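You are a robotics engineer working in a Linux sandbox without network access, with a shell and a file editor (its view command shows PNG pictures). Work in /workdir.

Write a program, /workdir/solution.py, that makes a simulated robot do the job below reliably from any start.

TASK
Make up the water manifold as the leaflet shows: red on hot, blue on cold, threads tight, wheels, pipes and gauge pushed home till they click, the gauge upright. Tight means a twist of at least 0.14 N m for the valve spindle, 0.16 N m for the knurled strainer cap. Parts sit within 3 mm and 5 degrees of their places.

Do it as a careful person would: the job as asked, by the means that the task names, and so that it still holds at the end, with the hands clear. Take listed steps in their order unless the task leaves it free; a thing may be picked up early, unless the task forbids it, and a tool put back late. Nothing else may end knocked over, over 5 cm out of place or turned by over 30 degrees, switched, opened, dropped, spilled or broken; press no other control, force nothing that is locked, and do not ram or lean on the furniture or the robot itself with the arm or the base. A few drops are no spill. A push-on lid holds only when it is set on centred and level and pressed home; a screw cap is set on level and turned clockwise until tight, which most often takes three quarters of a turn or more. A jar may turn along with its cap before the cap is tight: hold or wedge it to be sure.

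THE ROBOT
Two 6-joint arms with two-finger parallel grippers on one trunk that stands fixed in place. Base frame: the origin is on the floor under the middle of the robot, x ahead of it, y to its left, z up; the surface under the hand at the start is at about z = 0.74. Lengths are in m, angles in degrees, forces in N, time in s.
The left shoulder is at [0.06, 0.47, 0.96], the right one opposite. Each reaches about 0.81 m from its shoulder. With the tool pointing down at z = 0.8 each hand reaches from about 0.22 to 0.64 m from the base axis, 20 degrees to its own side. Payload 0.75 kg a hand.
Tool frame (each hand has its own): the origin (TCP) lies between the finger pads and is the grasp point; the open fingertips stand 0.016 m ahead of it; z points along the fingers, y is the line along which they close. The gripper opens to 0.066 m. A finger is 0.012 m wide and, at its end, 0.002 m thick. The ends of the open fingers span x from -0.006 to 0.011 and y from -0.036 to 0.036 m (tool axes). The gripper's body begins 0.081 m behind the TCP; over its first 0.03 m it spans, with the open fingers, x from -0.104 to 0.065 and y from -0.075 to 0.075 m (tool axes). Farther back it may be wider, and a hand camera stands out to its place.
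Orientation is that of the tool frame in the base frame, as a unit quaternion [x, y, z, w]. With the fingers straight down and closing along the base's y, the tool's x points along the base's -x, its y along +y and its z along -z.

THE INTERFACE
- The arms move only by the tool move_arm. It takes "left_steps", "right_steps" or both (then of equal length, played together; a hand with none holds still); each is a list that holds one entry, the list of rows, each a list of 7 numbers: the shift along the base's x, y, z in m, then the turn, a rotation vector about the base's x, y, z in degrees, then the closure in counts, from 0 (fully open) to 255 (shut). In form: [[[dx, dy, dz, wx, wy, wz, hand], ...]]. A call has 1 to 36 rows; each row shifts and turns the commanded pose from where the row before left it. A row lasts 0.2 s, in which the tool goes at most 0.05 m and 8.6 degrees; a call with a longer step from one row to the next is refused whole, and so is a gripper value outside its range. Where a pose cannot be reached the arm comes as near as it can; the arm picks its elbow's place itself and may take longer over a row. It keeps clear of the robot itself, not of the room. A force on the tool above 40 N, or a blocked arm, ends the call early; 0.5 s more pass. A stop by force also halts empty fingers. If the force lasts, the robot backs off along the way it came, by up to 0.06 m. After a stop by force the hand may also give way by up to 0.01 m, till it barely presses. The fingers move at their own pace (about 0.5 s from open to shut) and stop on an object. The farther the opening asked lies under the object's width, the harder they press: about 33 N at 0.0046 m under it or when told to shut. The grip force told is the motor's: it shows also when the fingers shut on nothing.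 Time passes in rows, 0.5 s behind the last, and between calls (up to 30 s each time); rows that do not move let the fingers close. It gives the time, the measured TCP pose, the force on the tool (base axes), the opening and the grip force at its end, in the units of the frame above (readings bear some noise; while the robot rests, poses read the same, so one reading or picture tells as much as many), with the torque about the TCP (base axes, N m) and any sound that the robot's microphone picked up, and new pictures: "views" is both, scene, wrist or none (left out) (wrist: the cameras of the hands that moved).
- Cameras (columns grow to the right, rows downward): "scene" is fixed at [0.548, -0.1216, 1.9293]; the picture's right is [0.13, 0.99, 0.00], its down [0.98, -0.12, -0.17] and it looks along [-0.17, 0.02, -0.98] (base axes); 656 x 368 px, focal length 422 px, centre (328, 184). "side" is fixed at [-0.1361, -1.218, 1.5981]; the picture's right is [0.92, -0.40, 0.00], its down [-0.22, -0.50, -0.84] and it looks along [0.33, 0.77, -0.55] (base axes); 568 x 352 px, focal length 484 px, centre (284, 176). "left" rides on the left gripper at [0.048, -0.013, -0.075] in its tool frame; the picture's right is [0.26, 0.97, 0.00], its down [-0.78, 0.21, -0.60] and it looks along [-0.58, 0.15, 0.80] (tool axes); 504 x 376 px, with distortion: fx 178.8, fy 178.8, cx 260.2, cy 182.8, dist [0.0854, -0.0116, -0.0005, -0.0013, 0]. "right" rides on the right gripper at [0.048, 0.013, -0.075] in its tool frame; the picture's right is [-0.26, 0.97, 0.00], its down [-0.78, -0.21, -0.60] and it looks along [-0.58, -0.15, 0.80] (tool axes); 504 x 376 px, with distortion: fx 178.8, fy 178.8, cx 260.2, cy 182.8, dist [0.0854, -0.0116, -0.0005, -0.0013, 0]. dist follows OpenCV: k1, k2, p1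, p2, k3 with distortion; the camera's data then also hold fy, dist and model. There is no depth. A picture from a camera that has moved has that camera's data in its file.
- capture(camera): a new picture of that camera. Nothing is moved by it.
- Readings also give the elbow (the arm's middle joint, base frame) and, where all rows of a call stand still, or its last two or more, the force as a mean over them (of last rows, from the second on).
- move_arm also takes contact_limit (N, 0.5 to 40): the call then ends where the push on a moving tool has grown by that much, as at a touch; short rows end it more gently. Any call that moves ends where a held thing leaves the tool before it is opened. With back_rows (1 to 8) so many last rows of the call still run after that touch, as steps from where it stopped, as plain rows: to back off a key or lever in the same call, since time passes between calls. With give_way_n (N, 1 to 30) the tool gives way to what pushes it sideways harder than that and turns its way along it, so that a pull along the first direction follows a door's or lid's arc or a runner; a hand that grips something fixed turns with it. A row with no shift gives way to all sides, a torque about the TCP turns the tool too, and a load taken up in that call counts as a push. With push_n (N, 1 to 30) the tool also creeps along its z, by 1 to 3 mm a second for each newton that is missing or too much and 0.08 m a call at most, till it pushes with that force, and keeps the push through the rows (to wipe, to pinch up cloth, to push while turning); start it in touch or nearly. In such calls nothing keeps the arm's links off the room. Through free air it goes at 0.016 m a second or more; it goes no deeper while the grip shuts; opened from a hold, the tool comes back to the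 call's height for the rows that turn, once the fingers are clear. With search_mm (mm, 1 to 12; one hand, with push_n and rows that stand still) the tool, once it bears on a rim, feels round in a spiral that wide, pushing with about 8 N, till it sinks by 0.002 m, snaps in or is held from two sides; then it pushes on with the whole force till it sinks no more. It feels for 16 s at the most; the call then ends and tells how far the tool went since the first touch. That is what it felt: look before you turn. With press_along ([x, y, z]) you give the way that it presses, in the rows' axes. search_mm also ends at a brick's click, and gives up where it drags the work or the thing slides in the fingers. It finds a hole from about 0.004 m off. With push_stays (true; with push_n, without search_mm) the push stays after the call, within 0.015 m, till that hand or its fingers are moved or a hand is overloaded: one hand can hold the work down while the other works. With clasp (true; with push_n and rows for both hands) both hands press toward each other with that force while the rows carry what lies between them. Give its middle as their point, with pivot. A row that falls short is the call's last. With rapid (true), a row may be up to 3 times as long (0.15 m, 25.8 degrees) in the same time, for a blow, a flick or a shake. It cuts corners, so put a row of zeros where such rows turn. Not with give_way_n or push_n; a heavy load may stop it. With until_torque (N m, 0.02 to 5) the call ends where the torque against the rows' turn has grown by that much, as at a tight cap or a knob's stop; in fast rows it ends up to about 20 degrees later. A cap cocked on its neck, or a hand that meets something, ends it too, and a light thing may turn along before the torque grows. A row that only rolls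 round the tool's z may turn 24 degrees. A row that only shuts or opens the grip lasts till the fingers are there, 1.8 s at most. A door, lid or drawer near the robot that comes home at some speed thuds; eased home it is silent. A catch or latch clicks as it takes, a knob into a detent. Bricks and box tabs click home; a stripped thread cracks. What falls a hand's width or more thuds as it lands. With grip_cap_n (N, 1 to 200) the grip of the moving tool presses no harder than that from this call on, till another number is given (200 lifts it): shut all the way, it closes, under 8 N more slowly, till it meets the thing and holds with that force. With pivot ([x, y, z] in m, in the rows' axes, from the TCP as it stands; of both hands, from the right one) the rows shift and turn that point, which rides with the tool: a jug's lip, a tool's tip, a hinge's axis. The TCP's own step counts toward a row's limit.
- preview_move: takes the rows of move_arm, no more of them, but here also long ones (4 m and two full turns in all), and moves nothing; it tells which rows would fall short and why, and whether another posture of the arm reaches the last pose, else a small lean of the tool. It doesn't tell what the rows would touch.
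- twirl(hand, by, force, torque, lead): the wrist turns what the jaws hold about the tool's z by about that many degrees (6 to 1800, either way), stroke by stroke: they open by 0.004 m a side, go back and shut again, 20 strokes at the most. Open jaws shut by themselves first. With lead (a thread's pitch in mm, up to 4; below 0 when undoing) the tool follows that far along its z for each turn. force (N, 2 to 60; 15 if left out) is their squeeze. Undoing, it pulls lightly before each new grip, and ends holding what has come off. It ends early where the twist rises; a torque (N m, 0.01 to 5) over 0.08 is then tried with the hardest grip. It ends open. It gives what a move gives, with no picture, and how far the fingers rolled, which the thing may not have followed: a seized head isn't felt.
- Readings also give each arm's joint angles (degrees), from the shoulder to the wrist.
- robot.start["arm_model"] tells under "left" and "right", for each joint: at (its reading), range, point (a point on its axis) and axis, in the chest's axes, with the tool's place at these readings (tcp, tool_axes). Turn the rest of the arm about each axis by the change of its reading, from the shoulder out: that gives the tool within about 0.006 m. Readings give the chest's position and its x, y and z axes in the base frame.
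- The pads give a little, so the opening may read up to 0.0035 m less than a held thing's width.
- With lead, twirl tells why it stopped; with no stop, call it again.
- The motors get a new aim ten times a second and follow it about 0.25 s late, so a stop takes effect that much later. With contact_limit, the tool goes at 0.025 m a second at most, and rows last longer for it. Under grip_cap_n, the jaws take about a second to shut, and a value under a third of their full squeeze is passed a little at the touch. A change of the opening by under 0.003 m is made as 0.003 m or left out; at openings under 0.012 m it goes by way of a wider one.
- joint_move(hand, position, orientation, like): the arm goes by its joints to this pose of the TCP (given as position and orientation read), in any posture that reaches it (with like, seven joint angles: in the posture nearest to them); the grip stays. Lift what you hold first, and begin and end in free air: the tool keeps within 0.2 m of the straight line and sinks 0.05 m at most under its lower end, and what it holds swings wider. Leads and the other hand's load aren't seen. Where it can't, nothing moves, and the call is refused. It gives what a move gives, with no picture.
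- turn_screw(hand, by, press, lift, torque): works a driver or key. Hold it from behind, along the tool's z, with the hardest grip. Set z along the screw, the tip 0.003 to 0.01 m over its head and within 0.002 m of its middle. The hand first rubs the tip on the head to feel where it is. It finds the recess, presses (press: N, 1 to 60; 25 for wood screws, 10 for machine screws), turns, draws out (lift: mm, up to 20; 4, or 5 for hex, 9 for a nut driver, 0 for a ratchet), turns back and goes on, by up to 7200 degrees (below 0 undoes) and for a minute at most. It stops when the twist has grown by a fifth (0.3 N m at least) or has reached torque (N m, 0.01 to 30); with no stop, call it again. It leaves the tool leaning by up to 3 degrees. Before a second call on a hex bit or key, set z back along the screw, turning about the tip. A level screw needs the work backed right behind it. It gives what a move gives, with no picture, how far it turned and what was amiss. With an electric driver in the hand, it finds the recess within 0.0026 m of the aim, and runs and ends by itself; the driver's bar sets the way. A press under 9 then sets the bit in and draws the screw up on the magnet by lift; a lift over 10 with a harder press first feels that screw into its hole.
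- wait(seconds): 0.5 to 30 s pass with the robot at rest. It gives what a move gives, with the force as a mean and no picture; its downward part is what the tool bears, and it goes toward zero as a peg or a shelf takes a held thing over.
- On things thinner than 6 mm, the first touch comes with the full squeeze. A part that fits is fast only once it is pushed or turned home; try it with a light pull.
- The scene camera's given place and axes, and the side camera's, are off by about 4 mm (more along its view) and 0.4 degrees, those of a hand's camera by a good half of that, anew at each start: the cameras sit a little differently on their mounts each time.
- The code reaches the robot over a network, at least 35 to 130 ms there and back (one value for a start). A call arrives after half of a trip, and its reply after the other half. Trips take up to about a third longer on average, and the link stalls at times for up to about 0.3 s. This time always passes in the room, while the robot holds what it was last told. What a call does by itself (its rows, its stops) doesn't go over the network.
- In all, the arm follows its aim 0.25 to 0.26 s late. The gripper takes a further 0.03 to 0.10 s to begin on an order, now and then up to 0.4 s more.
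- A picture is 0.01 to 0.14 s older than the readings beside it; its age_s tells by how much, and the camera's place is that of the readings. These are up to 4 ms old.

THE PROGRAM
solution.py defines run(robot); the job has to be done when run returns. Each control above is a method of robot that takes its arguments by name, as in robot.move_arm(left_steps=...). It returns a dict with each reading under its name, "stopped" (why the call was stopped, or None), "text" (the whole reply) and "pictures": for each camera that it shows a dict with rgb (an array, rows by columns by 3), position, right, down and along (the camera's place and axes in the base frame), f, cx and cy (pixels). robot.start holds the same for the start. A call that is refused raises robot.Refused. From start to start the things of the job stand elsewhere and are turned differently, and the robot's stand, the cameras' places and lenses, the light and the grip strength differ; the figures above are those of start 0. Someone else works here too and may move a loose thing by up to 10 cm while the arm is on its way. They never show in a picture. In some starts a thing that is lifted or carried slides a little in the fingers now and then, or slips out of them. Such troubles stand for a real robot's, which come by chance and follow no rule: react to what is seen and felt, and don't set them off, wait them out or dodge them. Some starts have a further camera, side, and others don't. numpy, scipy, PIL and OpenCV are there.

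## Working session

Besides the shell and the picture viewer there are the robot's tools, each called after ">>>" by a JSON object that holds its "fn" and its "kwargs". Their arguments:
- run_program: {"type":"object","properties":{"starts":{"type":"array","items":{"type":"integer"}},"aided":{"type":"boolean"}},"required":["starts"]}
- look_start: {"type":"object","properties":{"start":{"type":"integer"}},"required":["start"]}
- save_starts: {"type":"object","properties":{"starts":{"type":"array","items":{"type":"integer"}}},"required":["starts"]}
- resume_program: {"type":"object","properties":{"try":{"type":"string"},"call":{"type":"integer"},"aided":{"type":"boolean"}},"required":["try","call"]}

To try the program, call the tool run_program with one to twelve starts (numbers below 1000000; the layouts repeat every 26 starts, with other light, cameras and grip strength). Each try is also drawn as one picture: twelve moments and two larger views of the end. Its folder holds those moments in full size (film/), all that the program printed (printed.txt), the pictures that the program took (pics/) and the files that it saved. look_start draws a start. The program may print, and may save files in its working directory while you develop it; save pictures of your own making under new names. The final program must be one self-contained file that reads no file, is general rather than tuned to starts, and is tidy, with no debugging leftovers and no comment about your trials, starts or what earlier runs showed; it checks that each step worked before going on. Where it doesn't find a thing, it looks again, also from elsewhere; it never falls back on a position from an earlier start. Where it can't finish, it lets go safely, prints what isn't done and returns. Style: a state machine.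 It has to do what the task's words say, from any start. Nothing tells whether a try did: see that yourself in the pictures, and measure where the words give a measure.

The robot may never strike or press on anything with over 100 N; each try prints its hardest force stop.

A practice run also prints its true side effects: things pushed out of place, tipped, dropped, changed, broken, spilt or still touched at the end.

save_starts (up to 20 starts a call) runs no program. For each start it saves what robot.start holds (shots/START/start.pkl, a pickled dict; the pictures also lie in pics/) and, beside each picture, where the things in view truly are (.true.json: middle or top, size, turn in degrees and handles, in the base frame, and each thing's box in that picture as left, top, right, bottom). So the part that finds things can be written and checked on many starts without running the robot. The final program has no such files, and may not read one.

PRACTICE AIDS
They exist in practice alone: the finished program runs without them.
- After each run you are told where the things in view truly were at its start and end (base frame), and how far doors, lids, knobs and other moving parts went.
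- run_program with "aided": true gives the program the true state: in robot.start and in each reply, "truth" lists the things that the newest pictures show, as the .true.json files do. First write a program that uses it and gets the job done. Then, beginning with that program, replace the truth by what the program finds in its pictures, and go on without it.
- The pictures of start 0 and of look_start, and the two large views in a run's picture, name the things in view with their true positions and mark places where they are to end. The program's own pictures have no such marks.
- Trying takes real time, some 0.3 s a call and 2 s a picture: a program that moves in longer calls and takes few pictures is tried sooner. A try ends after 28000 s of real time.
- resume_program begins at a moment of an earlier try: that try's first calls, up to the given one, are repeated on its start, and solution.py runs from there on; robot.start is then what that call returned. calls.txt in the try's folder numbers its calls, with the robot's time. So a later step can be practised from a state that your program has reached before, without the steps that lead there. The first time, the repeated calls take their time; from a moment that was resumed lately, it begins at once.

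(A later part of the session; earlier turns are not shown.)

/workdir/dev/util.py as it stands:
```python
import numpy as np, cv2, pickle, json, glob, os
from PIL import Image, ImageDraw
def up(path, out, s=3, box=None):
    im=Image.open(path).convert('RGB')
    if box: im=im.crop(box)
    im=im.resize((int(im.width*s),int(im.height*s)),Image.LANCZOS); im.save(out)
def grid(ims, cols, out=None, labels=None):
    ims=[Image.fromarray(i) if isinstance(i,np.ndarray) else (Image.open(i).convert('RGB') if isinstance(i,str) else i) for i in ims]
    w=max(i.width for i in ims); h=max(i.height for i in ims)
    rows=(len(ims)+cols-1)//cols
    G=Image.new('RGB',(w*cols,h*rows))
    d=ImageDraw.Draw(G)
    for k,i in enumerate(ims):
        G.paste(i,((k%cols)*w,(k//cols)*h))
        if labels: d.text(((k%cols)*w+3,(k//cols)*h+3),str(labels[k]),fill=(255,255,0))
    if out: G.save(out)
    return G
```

View /workdir/v/g0.png

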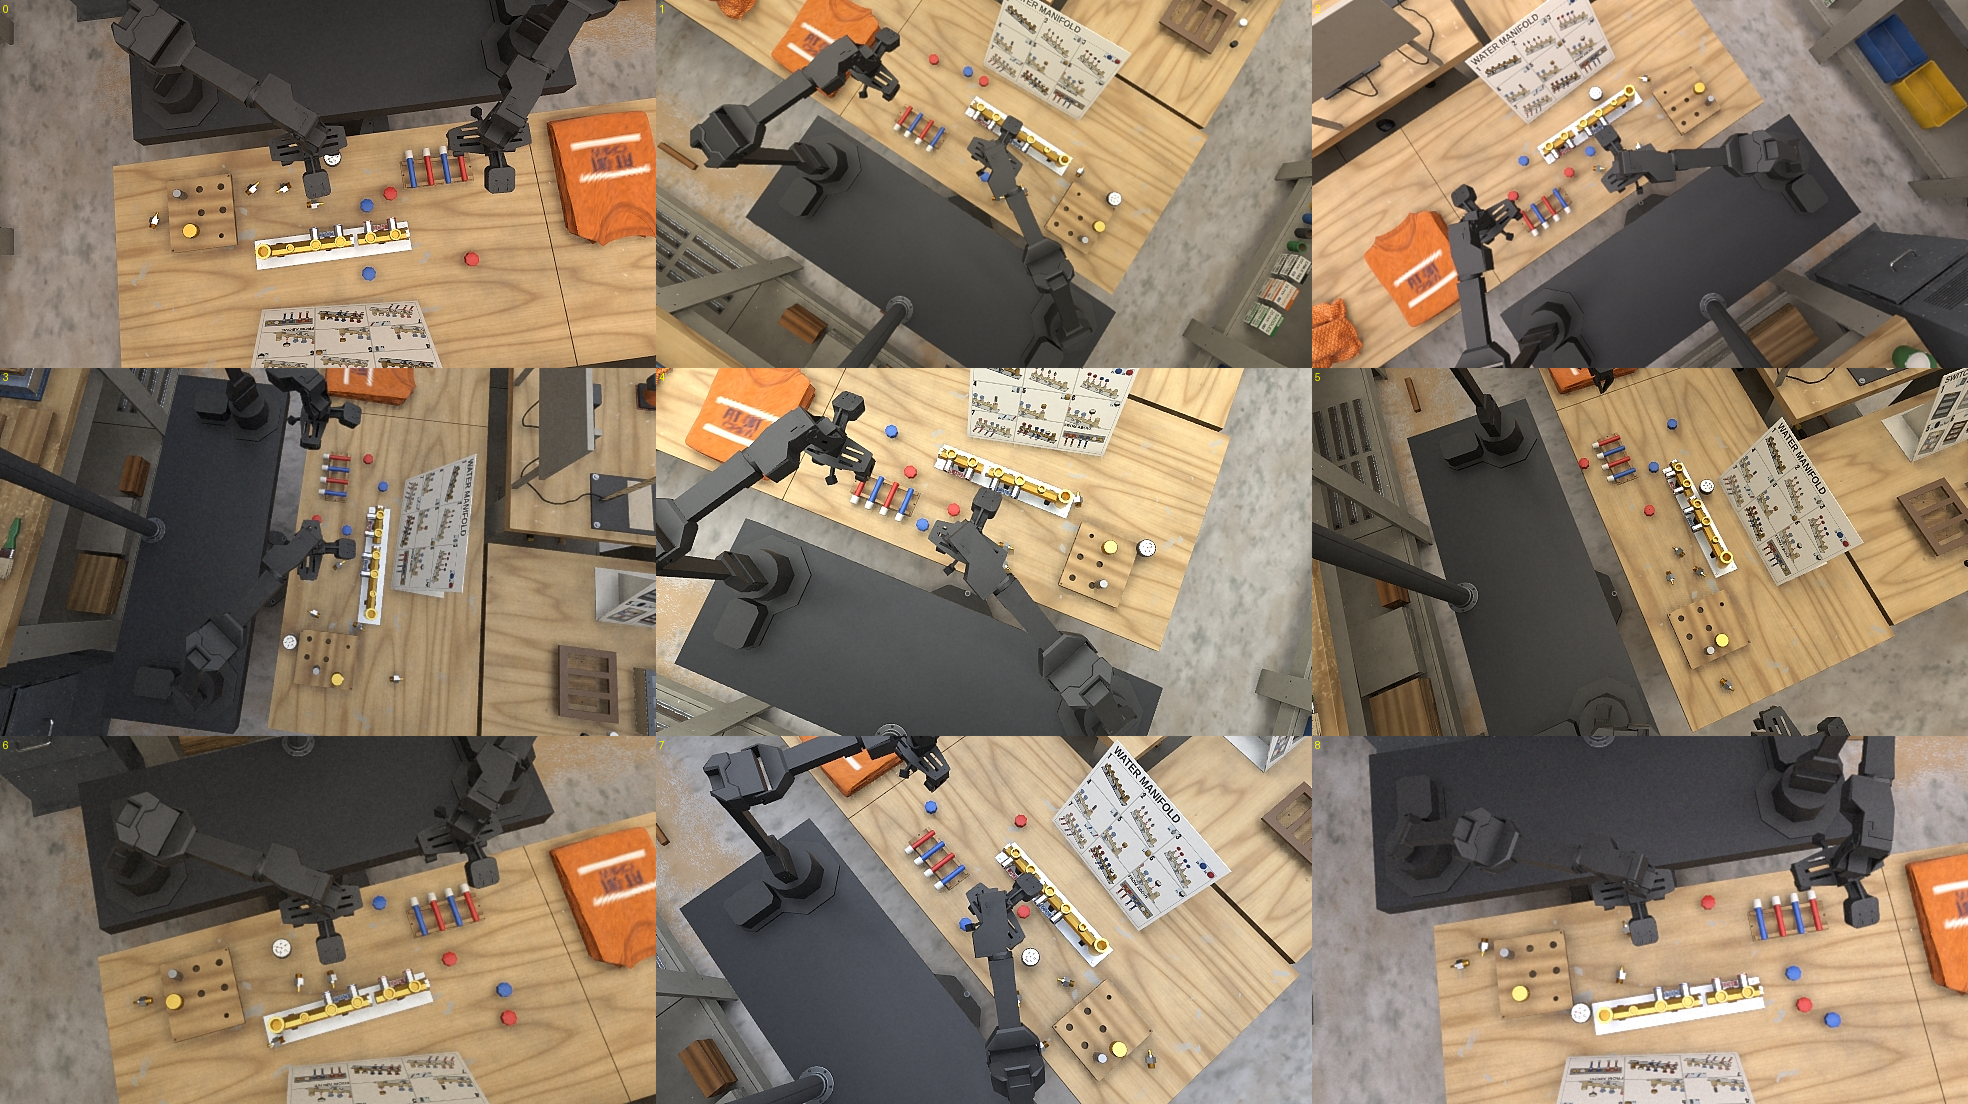

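View /workdir/v/g1.png

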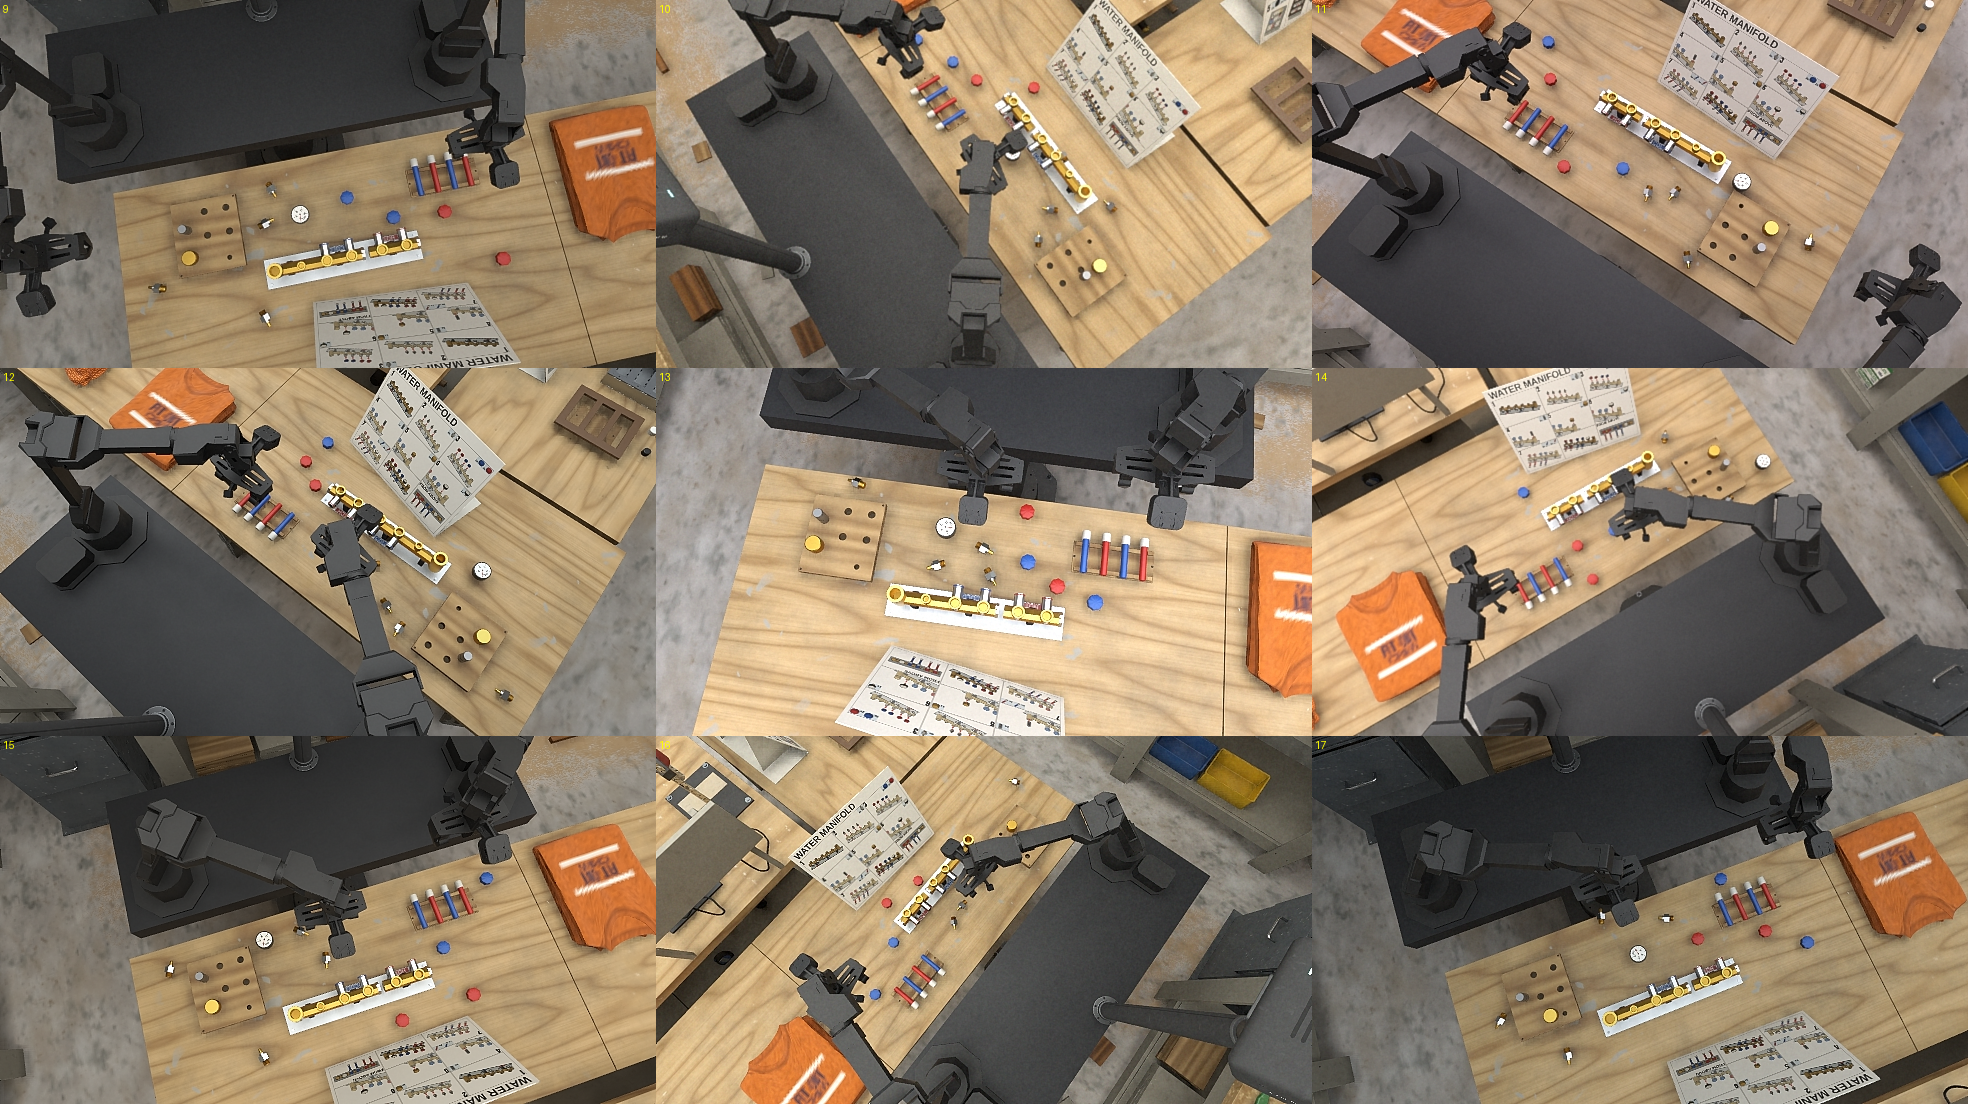

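View /workdir/v/g2.png

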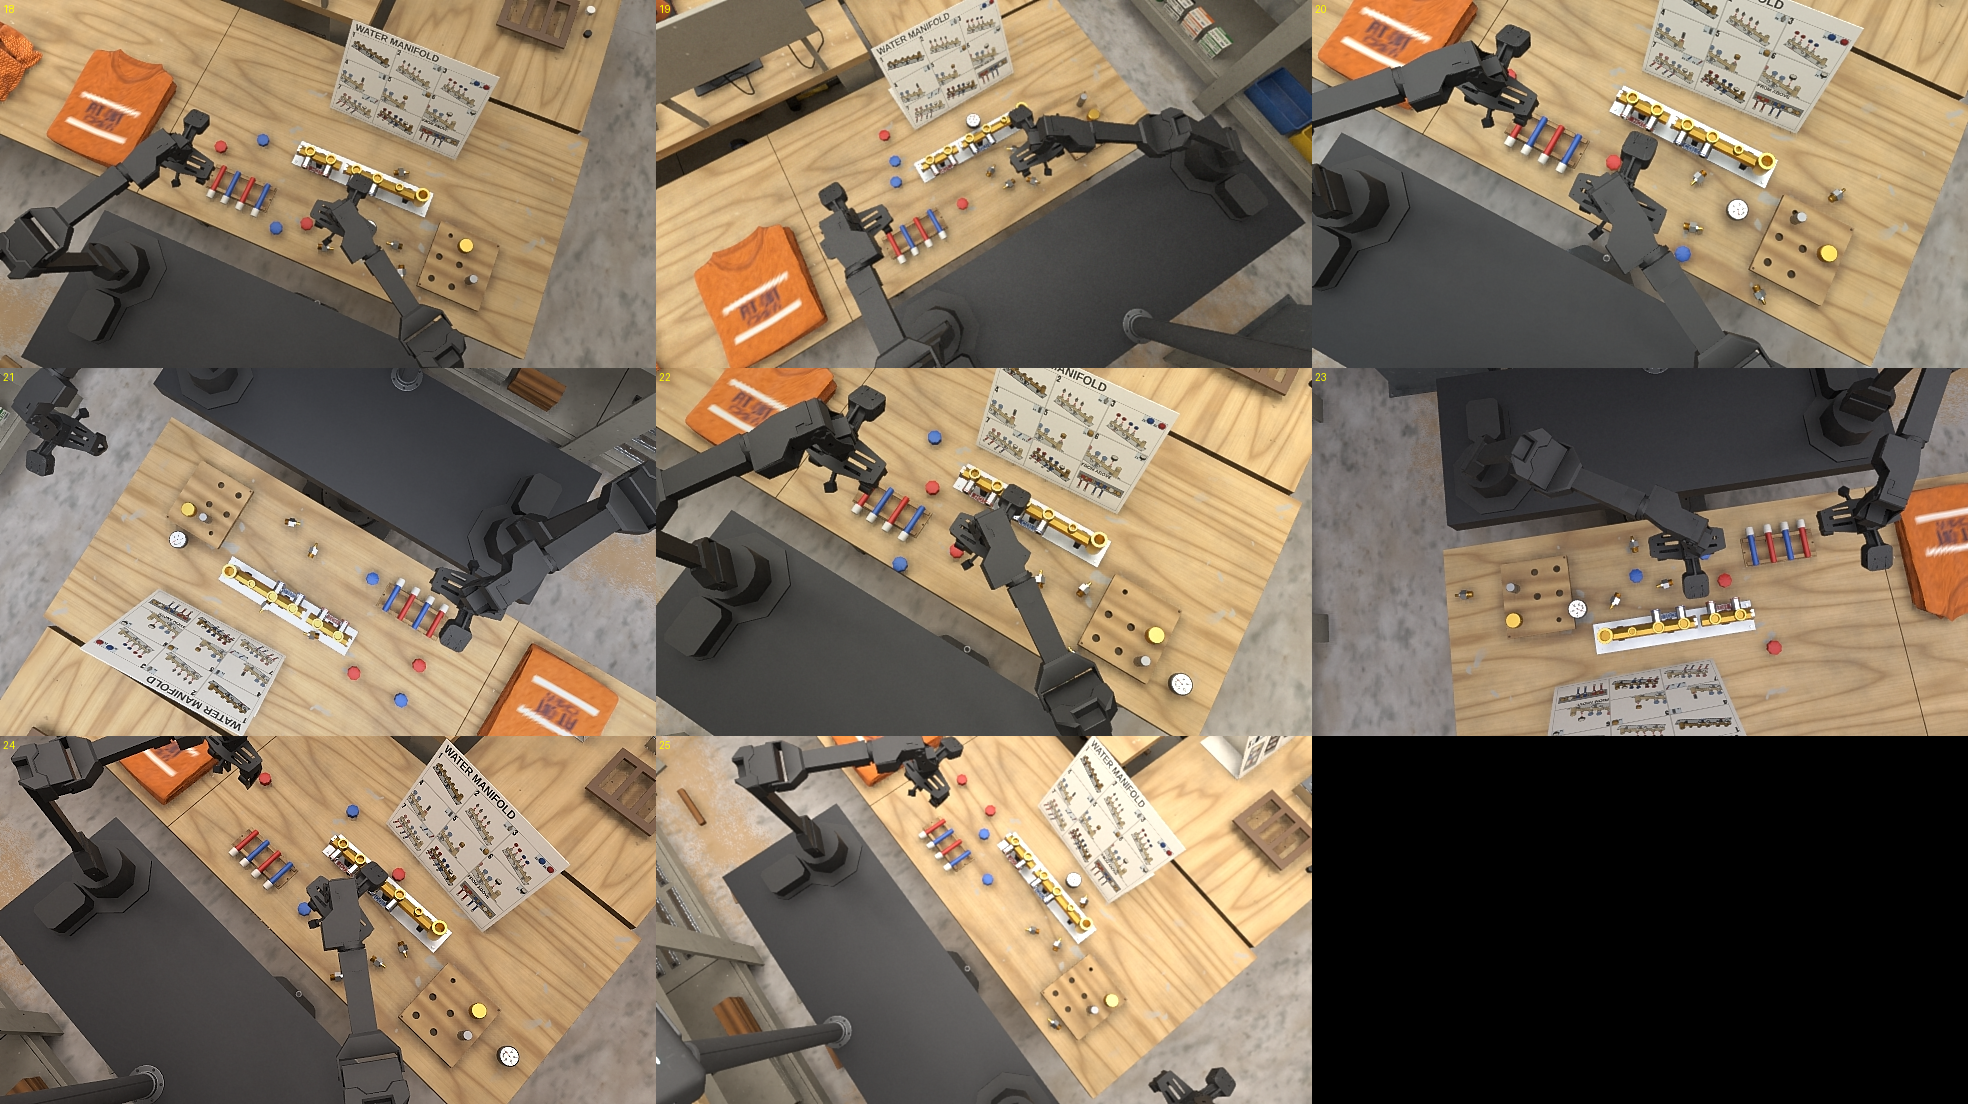

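```bash
cd /workdir/dev; python3 -c "
from util import *
for i in range(26):
    th={}
    for f in glob.glob(f'../shots/{i}/pics/*.true.json'):
        for t in json.load(open(f))['things']:
            th[(t['name'],tuple(t['centre']))]=t
    s=pickle.load(open(f'../shots/{i}/start.pkl','rb'))
    print(i,'L',s['left_position'],'R',s['right_position'],'chest',s['chest position'], 'sh',s['arm_model']['left']['point'][1],s['arm_model']['right']['point'][1], 'f',s['pictures']['left']['f'],s['pictures']['right']['f'],s['pictures']['scene']['f'], s['pictures']['left']['rgb'].shape)
    by={}
    for (n,c),t in sorted(th.items()):
        by.setdefault(n,[]).append('(%.3f %.3f %.3f|%d,%d)'%(*c,t['yaw'],t['tilt']))
    if i<8:
      for n in by: print('   ',n,' '.join(by[n]))
"
```

```text
0 L [0.362, 0.2099, 1.0565] R [0.3264, -0.1378, 1.0327] chest [-0.0, 0.0001, 0.9599] sh [0.06, 0.47, 0.0] [0.06, -0.47, 0.0] f 178.8 178.8 422.2 (376, 504, 3)
    blue handwheel (0.424 -0.002 0.751|32,0) (0.608 -0.023 0.751|-150,0)
    blue pipe tail (0.337 0.137 0.754|-90,90) (0.337 0.235 0.754|-90,90)
    knurled strainer cap (0.433 -0.487 0.773|-116,0)
    mesh strainer (0.333 -0.505 0.787|-75,0)
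    pressure gauge (0.281 -0.080 0.763|68,0)
    red handwheel (0.399 0.068 0.751|72,0) (0.605 0.260 0.751|-49,0)
    red pipe tail (0.337 0.187 0.754|-90,90) (0.337 0.281 0.754|-90,90)
    valve spindle (0.333 -0.313 0.752|-141,90) (0.345 -0.228 0.752|23,90) (0.387 -0.593 0.752|-112,90) (0.401 -0.144 0.752|178,90)
1 L [0.3448, 0.3677, 1.0552] R [0.3538, -0.0054, 0.9873] chest [0.0001, 0.0001, 0.96] sh [0.06, 0.47, 0.0] [0.06, -0.47, 0.0] f 178.8 178.8 315.2 (376, 504, 3)
    blue handwheel (0.321 0.010 0.751|-75,0) (0.617 0.280 0.751|142,0)
    blue pipe tail (0.337 0.237 0.754|-90,90) (0.337 0.335 0.754|-90,90)
    knurled strainer cap (0.394 -0.427 0.773|-85,0)
    mesh strainer (0.323 -0.399 0.787|-103,0)
    pressure gauge (0.507 -0.420 0.763|-122,0)
    red handwheel (0.586 0.413 0.751|175,0) (0.619 0.211 0.751|167,0)
    red pipe tail (0.337 0.287 0.754|-90,90) (0.337 0.381 0.754|-90,90)
    valve spindle (0.284 -0.073 0.752|37,90) (0.357 -0.136 0.752|146,90) (0.420 0.034 0.752|56,90) (0.532 -0.273 0.752|88,90)
2 L [0.384, 0.3387, 1.027] R [0.2895, -0.0197, 1.0652] chest [-0.0001, 0.0001, 0.96] sh [0.06, 0.47, 0.0] [0.06, -0.47, 0.0] f 178.8 178.8 304.5 (376, 504, 3)
    blue handwheel (0.480 0.048 0.751|-147,0) (0.592 0.272 0.751|103,0)
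    blue pipe tail (0.387 0.237 0.754|-90,90) (0.387 0.335 0.754|-90,90)
    knurled strainer cap (0.442 -0.418 0.773|-89,0)
    mesh strainer (0.380 -0.417 0.787|-86,0)
    pressure gauge (0.643 -0.090 0.763|-34,0)
    red handwheel (0.460 0.156 0.751|-176,0) (0.504 0.375 0.751|-64,0)
    red pipe tail (0.387 0.287 0.754|-90,90) (0.387 0.381 0.754|-90,90)
    valve spindle (0.392 -0.114 0.752|82,90) (0.408 0.057 0.752|-37,90) (0.432 -0.051 0.752|-51,90) (0.595 -0.278 0.752|136,90)
3 L [0.3256, 0.2626, 1.0993] R [0.3505, -0.0484, 1.0322] chest [-0.0, -0.0, 0.9601] sh [0.06, 0.47, 0.0] [0.06, -0.47, 0.0] f 178.8 178.8 318.4 (376, 504, 3)
    blue handwheel (0.456 0.101 0.751|-17,0) (0.573 0.286 0.751|126,0)
    blue pipe tail (0.387 0.237 0.754|-90,90) (0.387 0.335 0.754|-90,90)
    knurled strainer cap (0.479 -0.415 0.773|-64,0)
    mesh strainer (0.407 -0.393 0.787|-101,0)
    pressure gauge (0.306 -0.316 0.763|166,0)
    red handwheel (0.340 0.127 0.751|102,0) (0.506 0.390 0.751|-129,0)
    red pipe tail (0.387 0.287 0.754|-90,90) (0.387 0.381 0.754|-90,90)
    valve spindle (0.372 -0.213 0.752|-110,90) (0.441 -0.031 0.752|130,90) (0.536 -0.240 0.752|64,90) (0.682 -0.396 0.752|98,90)
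4 L [0.3719, 0.2876, 1.0592] R [0.2896, -0.0177, 1.0506] chest [0.0001, 0.0, 0.96] sh [0.06, 0.47, 0.0] [0.06, -0.47, 0.0] f 178.8 178.8 379.0 (376, 504, 3)
    blue handwheel (0.351 0.164 0.751|-177,0) (0.583 0.366 0.751|39,0)
    blue pipe tail (0.387 0.237 0.754|-90,90) (0.387 0.335 0.754|-90,90)
    knurled strainer cap (0.488 -0.366 0.773|-74,0)
    mesh strainer (0.378 -0.375 0.787|-63,0)
    pressure gauge (0.525 -0.464 0.763|78,0)
    red handwheel (0.427 0.096 0.751|-12,0) (0.486 0.262 0.751|-155,0)
    red pipe tail (0.387 0.287 0.754|-90,90) (0.387 0.381 0.754|-90,90)
    valve spindle (0.330 -0.103 0.752|-21,90) (0.382 -0.090 0.752|5,90) (0.498 0.029 0.752|31,90) (0.596 -0.237 0.752|111,90)
5 L [0.3838, 0.3581, 1.083] R [0.3904, -0.623, 1.0447] chest [0.0001, -0.0001, 0.9599] sh [0.06, 0.47, 0.0] [0.06, -0.47, 0.0] f 178.8 178.8 365.9 (376, 504, 3)
    blue handwheel (0.504 0.220 0.751|70,0) (0.638 0.358 0.751|113,0)
    blue pipe tail (0.387 0.237 0.754|-90,90) (0.387 0.335 0.754|-90,90)
    knurled strainer cap (0.451 -0.408 0.773|-99,0)
    mesh strainer (0.401 -0.419 0.787|-93,0)
    pressure gauge (0.634 0.068 0.763|60,0)
    red handwheel (0.281 0.330 0.751|26,0) (0.423 0.074 0.751|148,0)
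    red pipe tail (0.387 0.287 0.754|-90,90) (0.387 0.381 0.754|-90,90)
    valve spindle (0.393 -0.169 0.752|-4,90) (0.414 -0.532 0.752|27,90) (0.454 -0.097 0.752|-155,90) (0.489 -0.188 0.752|28,90)
6 L [0.303, 0.1843, 1.0927] R [0.3456, -0.077, 1.0367] chest [-0.0001, -0.0001, 0.96] sh [0.06, 0.47, 0.0] [0.06, -0.47, 0.0] f 178.8 178.8 462.4 (376, 504, 3)
    blue handwheel (0.273 0.097 0.751|17,0) (0.579 0.336 0.751|-109,0)
    blue pipe tail (0.337 0.187 0.754|-90,90) (0.337 0.285 0.754|-90,90)
    knurled strainer cap (0.390 -0.474 0.773|-91,0)
    mesh strainer (0.329 -0.456 0.787|-92,0)
    pressure gauge (0.330 -0.185 0.763|20,0)
    red handwheel (0.467 0.227 0.751|-127,0) (0.649 0.321 0.751|138,0)
    red pipe tail (0.337 0.237 0.754|-90,90) (0.337 0.331 0.754|-90,90)
    valve spindle (0.364 -0.559 0.752|-8,90) (0.423 -0.166 0.752|74,90) (0.437 -0.082 0.752|87,90) (0.551 -0.257 0.755|9,90)
7 L [0.4435, 0.3615, 1.0605] R [0.3537, 0.0019, 0.9875] chest [0.0, 0.0001, 0.9601] sh [0.06, 0.47, 0.0] [0.06, -0.47, 0.0] f 178.8 178.8 410.3 (376, 504, 3)
    blue handwheel (0.333 0.098 0.751|15,0) (0.483 0.452 0.751|72,0)
    blue pipe tail (0.387 0.237 0.754|-90,90) (0.387 0.335 0.754|-90,90)
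    knurled strainer cap (0.427 -0.420 0.773|-108,0)
    mesh strainer (0.374 -0.401 0.787|-79,0)
    pressure gauge (0.409 -0.092 0.763|-84,0)
    red handwheel (0.484 0.020 0.751|176,0) (0.664 0.242 0.751|-93,0)
    red pipe tail (0.387 0.287 0.754|-90,90) (0.387 0.381 0.754|-90,90)
    valve spindle (0.274 -0.291 0.752|-96,90) (0.311 -0.156 0.752|-29,90) (0.443 -0.204 0.752|-148,90) (0.480 -0.497 0.752|143,90)
8 L [0.3277, 0.3625, 1.0873] R [0.2892, 0.0195, 1.0153] chest [0.0, -0.0, 0.9602] sh [0.06, 0.47, 0.0] [0.06, -0.47, 0.0] f 178.8 178.8 465.3 (376, 504, 3)
9 L [0.3343, 0.4007, 1.0244] R [0.3957, -0.471, 1.037] chest [-0.0, 0.0001, 0.96] sh [0.06, 0.47, 0.0] [0.06, -0.47, 0.0] f 178.8 178.8 437.3 (376, 504, 3)
10 L [0.3059, 0.179, 1.1162] R [0.3295, -0.1286, 0.99] chest [-0.0002, -0.0, 0.9601] sh [0.06, 0.47, 0.0] [0.06, -0.47, 0.0] f 178.8 178.8 492.1 (376, 504, 3)
11 L [0.3546, 0.3426, 1.0336] R [0.4029, -0.5859, 0.9775] chest [0.0001, 0.0, 0.96] sh [0.06, 0.47, 0.0] [0.06, -0.47, 0.0] f 178.8 178.8 443.9 (376, 504, 3)
12 L [0.323, 0.1453, 1.0406] R [0.3317, -0.1225, 0.9896] chest [-0.0, -0.0, 0.9599] sh [0.06, 0.47, 0.0] [0.06, -0.47, 0.0] f 178.8 178.8 417.0 (376, 504, 3)
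13 L [0.3522, 0.2688, 1.1119] R [0.3533, -0.0213, 1.0144] chest [0.0001, -0.0001, 0.9602] sh [0.06, 0.47, 0.0] [0.06, -0.47, 0.0] f 178.8 178.8 471.9 (376, 504, 3)
14 L [0.3708, 0.3161, 1.0116] R [0.3442, -0.0832, 1.0215] chest [0.0001, -0.0, 0.96] sh [0.06, 0.47, 0.0] [0.06, -0.47, 0.0] f 178.8 178.8 357.7 (376, 504, 3)
15 L [0.2921, 0.2021, 1.1196] R [0.3412, -0.0931, 0.9896] chest [0.0, 0.0001, 0.96] sh [0.06, 0.47, 0.0] [0.06, -0.47, 0.0] f 178.8 178.8 406.0 (376, 504, 3)
16 L [0.4007, 0.4029, 1.0613] R [0.3505, -0.0468, 0.9889] chest [0.0, 0.0, 0.9598] sh [0.06, 0.47, 0.0] [0.06, -0.47, 0.0] f 178.8 178.8 321.9 (376, 504, 3)
17 L [0.3151, 0.3928, 1.055] R [0.2894, -0.0217, 1.0431] chest [0.0001, -0.0001, 0.9601] sh [0.06, 0.47, 0.0] [0.06, -0.47, 0.0] f 178.8 178.8 393.2 (376, 504, 3)
18 L [0.3327, 0.3614, 1.0308] R [0.3523, -0.0328, 0.9874] chest [0.0001, -0.0002, 0.9601] sh [0.06, 0.47, 0.0] [0.06, -0.47, 0.0] f 178.8 178.8 505.5 (376, 504, 3)
19 L [0.3317, 0.4794, 1.0146] R [0.2872, 0.0382, 0.988] chest [0.0002, -0.0, 0.9601] sh [0.06, 0.47, 0.0] [0.06, -0.47, 0.0] f 178.8 178.8 338.3 (376, 504, 3)
20 L [0.3616, 0.2109, 1.0247] R [0.2798, -0.076, 1.0637] chest [-0.0001, -0.0002, 0.96] sh [0.06, 0.47, 0.0] [0.06, -0.47, 0.0] f 178.8 178.8 478.2 (376, 504, 3)
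21 L [0.2866, 0.3544, 1.0669] R [0.4091, -0.5644, 0.9751] chest [-0.0, 0.0, 0.9599] sh [0.06, 0.47, 0.0] [0.06, -0.47, 0.0] f 178.8 178.8 415.5 (376, 504, 3)
22 L [0.3299, 0.2579, 1.1205] R [0.354, -0.0029, 0.9879] chest [0.0001, 0.0001, 0.9601] sh [0.06, 0.47, 0.0] [0.06, -0.47, 0.0] f 178.8 178.8 465.2 (376, 504, 3)
23 L [0.3591, 0.3023, 1.0172] R [0.353, -0.0324, 0.9885] chest [-0.0002, 0.0002, 0.9599] sh [0.06, 0.47, 0.0] [0.06, -0.47, 0.0] f 178.8 178.8 437.1 (376, 504, 3)
24 L [0.4397, 0.3274, 1.0398] R [0.3461, -0.0762, 1.0235] chest [-0.0001, 0.0001, 0.9597] sh [0.06, 0.47, 0.0] [0.06, -0.47, 0.0] f 178.8 178.8 441.6 (376, 504, 3)
25 L [0.3869, 0.3357, 1.0293] R [0.3888, -0.6211, 0.975] chest [0.0001, -0.0001, 0.9599] sh [0.06, 0.47, 0.0] [0.06, -0.47, 0.0] f 178.8 178.8 379.9 (376, 504, 3)
```

>>> {"fn": "look_start", "kwargs": {"start": 13}}

```text
t: 0.0
left_position: [0.3522, 0.2688, 1.1119]
left_orientation: [0.001, 1.0, 0.002, -0.004]
left_ft_force: [0.1, -0.1, -0.8]
left_ft_torque: [0.02, 0.02, 0.01]
left_opening: 0.0659
left_grasp_force: 0.0
left_joint angles: [34.4, 0.3, 0.0, 79.7, 0.1, 100.6, 34.3]
left_elbow: [0.1109, 0.4348, 1.2601]
right_position: [0.3533, -0.0213, 1.0144]
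right_orientation: [0.0, 1.0, -0.007, -0.004]
right_ft_force: [-1.4, -1.6, -0.3]
right_ft_torque: [0.07, -0.03, -0.02]
right_opening: 0.0659
right_grasp_force: 0.0
right_joint angles: [56.8, 43.5, 0.0, 31.5, 0.0, 106.0, 56.8]
right_elbow: [0.1969, -0.2611, 1.137]
chest position: [0.0001, -0.0001, 0.9602]
chest axes: [[1.0, -0.0002, 0.0], [0.0002, 1.0, 0.0], [0.0, 0.0, 1.0]]
pictures: runs/003_start13/pics/000_scene.png, runs/003_start13/pics/000_right.png, runs/003_start13/pics/000_left.png, runs/003_start13/pics/000_side.png
```

```bash
cd /workdir; ls; ls -R runs | head -30
```

```text
dev
pics
runs
shots
start0
v
runs:
003_start13

runs/003_start13:
pics

runs/003_start13/pics:
000_left.json
000_left.png
000_right.json
000_right.png
000_scene.json
000_scene.png
000_side.json
000_side.png
```

View /workdir/runs/003_start13/pics/000_scene.png

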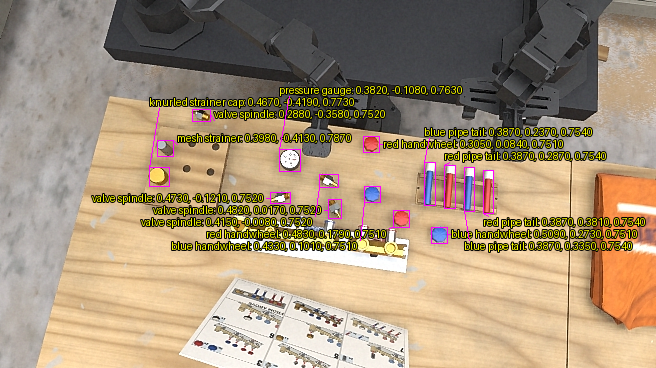

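```bash
cd /workdir; cat > solution.py <<'E'
import numpy as np, os, sys, time, pickle
from scipy.spatial.transform import Rotation as Rot
DOWN=np.array([[-1,0,0],[0,1,0],[0,0,-1.]])
def R_(yaw=0,pitch=0):
    return Rot.from_euler('z',yaw,degrees=True).as_matrix()@Rot.from_euler('y',pitch,degrees=True).as_matrix()@DOWN
class Arm:
    def __init__(s,robot,side):
        s.r=robot; s.side=side; s.last=robot.start
        s.p=np.array(robot.start[side+'_position']); s.R=Rot.from_quat(robot.start[side+'_orientation']).as_matrix(); s.g=0
    def meas(s):
        return np.array(s.last[s.side+'_position']),Rot.from_quat(s.last[s.side+'_orientation']).as_matrix()
    def go(s,p,R,views='none',hold=2,**k):
        d=np.array(p)-s.p; w=Rot.from_matrix(R@s.R.T).as_rotvec(degrees=True)
        n=int(max(1,np.ceil(np.linalg.norm(d)/0.03),np.ceil(np.linalg.norm(w)/8)))
        rows=[list(d/n)+list(w/n)+[s.g]]*n+[[0]*6+[s.g]]*hold
        rows=[[float(x) for x in r] for r in rows]
        t=time.time()
        s.last=s.r.move_arm(**{s.side+'_steps':[rows]},views=views,**k)
        s.p=np.array(p,float); s.R=R
        pm,Rm=s.meas()
        print('go',np.round(p,3),'err mm',np.round((pm-s.p)*1000,1),'deg',np.round(Rot.from_matrix(Rm@R.T).as_rotvec(degrees=True),2),s.last['stopped'],s.last[s.side+'_ft_force'],s.last[s.side+'_joint angles'],'t',s.last['t'],'real %.2f'%(time.time()-t))
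        return s.last
def run(robot):
    print(os.getcwd(), os.path.exists('/workdir/dev/util.py'), sys.version)
    print(robot.start.keys())
    print(robot.start.get('truth'))
    a=Arm(robot,'right'); b=Arm(robot,'left')
    log=[]
    def shot(arm):
        t=time.time(); r=robot.capture(camera=arm.side); print('capture',time.time()-t, list(r.keys())); log.append(r)
    b.go([0.30,0.42,1.0],R_())
    r=a.go([0.42,-0.14,1.0],R_(0,0),views='wrist'); print(r['text']); print(r.keys()); print(r.get('truth'))
    for i in range(3): a.go(a.p,a.R)
    for y in (0.0,-0.1,-0.2):
        a.go([0.55,y,0.98],R_(0,-20)); shot(a)
        a.go([0.57,y,0.90],R_(0,-20)); shot(a)
    for y in (-0.25,-0.15,-0.05,0.05):
        a.go([0.47,y,0.88],R_(0,0)); shot(a)
        a.go([0.49,y,0.85],R_(0,0)); shot(a)
    for y in (0.05,-0.05,-0.15,-0.25):
        a.go([0.40,y,0.82],R_(0,-35)); shot(a)
    a.go([0.40,-0.25,0.9],R_(0,0))
    a.go([0.333,-0.313,0.80],R_(0,0)); shot(a)
    a.go([0.333,-0.313,0.88],R_(0,0))
    a.go([0.38,-0.43,0.87],R_(0,0)); shot(a)
    a.go([0.30,-0.43,1.0],R_(0,0))
    r=robot.capture(camera='scene'); log.append(r)
    pickle.dump(log,open('log.pkl','wb'))
E
```

```text
(no output)
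```

>>> {"fn": "run_program", "kwargs": {"starts": [0], "aided": true}}

```text
start 0: the program ran to its end; ended at 50 s after 49 calls; force stops 0; side effects: none; picture: runs/004_start0/film.png
truly, at the start (base frame, m): mesh strainer middle [0.333, -0.505, 0.787], turned -75.0 degrees; valve spindle middle [0.387, -0.593, 0.752], turned -112.0 degrees; red handwheel middle [0.399, 0.068, 0.751], turned 72.0 degrees; red pipe tail middle [0.337, 0.187, 0.754], turned -90.0 degrees; valve spindle middle [0.333, -0.313, 0.752], turned -141.0 degrees; red handwheel middle [0.605, 0.26, 0.751], turned -49.0 degrees; red pipe tail middle [0.337, 0.281, 0.754], turned -90.0 degrees; valve spindle middle [0.345, -0.228, 0.752], turned 23.0 degrees; blue handwheel middle [0.608, -0.023, 0.751], turned -150.0 degrees; blue pipe tail middle [0.337, 0.137, 0.754], turned -90.0 degrees; valve spindle middle [0.401, -0.144, 0.752], turned 178.0 degrees; blue handwheel middle [0.424, -0.002, 0.751], turned 32.0 degrees; blue pipe tail middle [0.337, 0.235, 0.754], turned -90.0 degrees; knurled strainer cap middle [0.433, -0.487, 0.773], turned -116.0 degrees; pressure gauge middle [0.281, -0.08, 0.763], turned 68.0 degrees
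truly, at the end (base frame, m): mesh strainer middle [0.333, -0.505, 0.787], turned -75.0 degrees; valve spindle middle [0.387, -0.593, 0.752], turned -112.0 degrees; red handwheel middle [0.399, 0.068, 0.751], turned 72.0 degrees; red pipe tail middle [0.337, 0.187, 0.754], turned -90.0 degrees; valve spindle middle [0.333, -0.313, 0.752], turned -141.0 degrees; red handwheel middle [0.605, 0.26, 0.751], turned -49.0 degrees; red pipe tail middle [0.337, 0.281, 0.754], turned -90.0 degrees; valve spindle middle [0.345, -0.228, 0.752], turned 23.0 degrees; blue handwheel middle [0.608, -0.023, 0.751], turned -150.0 degrees; blue pipe tail middle [0.337, 0.137, 0.754], turned -90.0 degrees; valve spindle middle [0.401, -0.144, 0.752], turned 178.0 degrees; blue handwheel middle [0.424, -0.002, 0.751], turned 32.0 degrees; blue pipe tail middle [0.337, 0.235, 0.754], turned -90.0 degrees; knurled strainer cap middle [0.433, -0.487, 0.773], turned -116.0 degrees; pressure gauge middle [0.281, -0.08, 0.763], turned 68.0 degrees; folded orange t-shirt middle [0.445, 0.688, 0.769], turned -89.0 degrees
 -0.23] None [-10.2, -9.0, 1.1] [41.6, 41.7, 0.0, 65.2, 6.1, 79.9, 40.3] t 29.0 real 1.13
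capture 0.46050453186035156 ['stopped', 'text', 'taken', 'truth', 'pictures']
go [0.47 0.05 0.88] err mm [-59.8 -67.6   8.3] deg [ 0.23  8.38 -0.11] None [-11.7, -14.5, -0.6] [49.9, 61.4, 0.0, 22.0, 6.7, 101.9, 51.1] t 30.9 real 1.45
capture 0.5891447067260742 ['stopped', 'text', 'taken', 'truth', 'pictures']
go [0.49 0.05 0.85] err mm [-73.  -67.4  23.2] deg [ 0.11  8.49 -0.23] None [-8.5, -9.0, 0.7] [49.5, 65.4, 0.0, 17.0, 6.7, 103.0, 50.8] t 32.0 real 0.68
capture 0.45566725730895996 ['stopped', 'text', 'taken', 'truth', 'pictures']
go [0.4  0.05 0.82] err mm [-72.  -73.    7.4] deg [-1.56  9.23 -0.01] None [5.3, 12.8, -4.0] [68.1, 37.5, 0.0, 83.5, -30.4, 54.3, 84.6] t 34.1 real 1.69
capture 0.7416229248046875 ['stopped', 'text', 'taken', 'truth', 'pictures']
go [ 0.4  -0.05  0.82] err mm [-72.8 -68.3  13.9] deg [-1.12  9.35  0.13] None [4.5, 11.1, -4.3] [63.0, 23.2, 0.0, 108.2, -35.3, 42.8, 87.5] t 36.0 real 1.32
capture 0.47960615158081055 ['stopped', 'text', 'taken', 'truth', 'pictures']
go [ 0.4  -0.15  0.82] err mm [-72.6 -70.4  18.1] deg [-0.36  9.35  0.01] None [4.8, 7.8, -4.0] [54.2, 10.3, 0.0, 128.7, -41.4, 32.5, 87.8] t 37.9 real 1.41
capture 0.49179553985595703 ['stopped', 'text', 'taken', 'truth', 'pictures']
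go [ 0.4  -0.25  0.82] err mm [-73.4 -68.2  24.4] deg [0.11 9.35 0.03] None [6.5, 6.5, -4.5] [40.1, -1.5, 0.0, 143.7, -43.8, 23.6, 78.4] t 39.8 real 1.40
capture 0.6859614849090576 ['stopped', 'text', 'taken', 'truth', 'pictures']
go [ 0.4  -0.25  0.9 ] err mm [-75.3 -67.1  28.3] deg [ 1.03  8.49 -0.23] None [-8.6, -3.8, -2.1] [26.9, 0.4, 0.0, 116.1, 5.0, 70.8, 25.0] t 41.9 real 1.62
go [ 0.333 -0.313  0.8  ] err mm [-72.4 -66.4  30.1] deg [0.46 8.95 0.  ] None [5.8, 3.5, -0.2] [21.1, -0.1, 0.0, 141.0, 4.9, 47.4, 17.4] t 43.9 real 1.50
capture 0.47622060775756836 ['stopped', 'text', 'taken', 'truth', 'pictures']
go [ 0.333 -0.313  0.88 ] err mm [-75.3 -66.6  24.4] deg [0.34 9.76 0.  ] None [-0.1, 1.4, -7.1] [21.0, -11.7, 0.0, 135.0, 4.2, 65.9, 19.0] t 45.5 real 1.14
go [ 0.38 -0.43  0.87] err mm [-75.6 -62.5  31.3] deg [ 1.03  8.95 -0.23] None [-8.1, 1.0, -0.1] [-5.4, -6.3, 0.0, 129.9, 0.2, 65.4, -5.4] t 47.5 real 1.50
capture 0.500713586807251 ['stopped', 'text', 'taken', 'truth', 'pictures']
go [ 0.3  -0.43  1.  ] err mm [-70.6 -63.4  25.4] deg [ 1.15  9.64 -0.11] None [2.5, 0.8, -7.2] [-7.7, -29.1, 0.0, 124.6, -0.1, 94.2, -7.6] t 49.8 real 1.53
```

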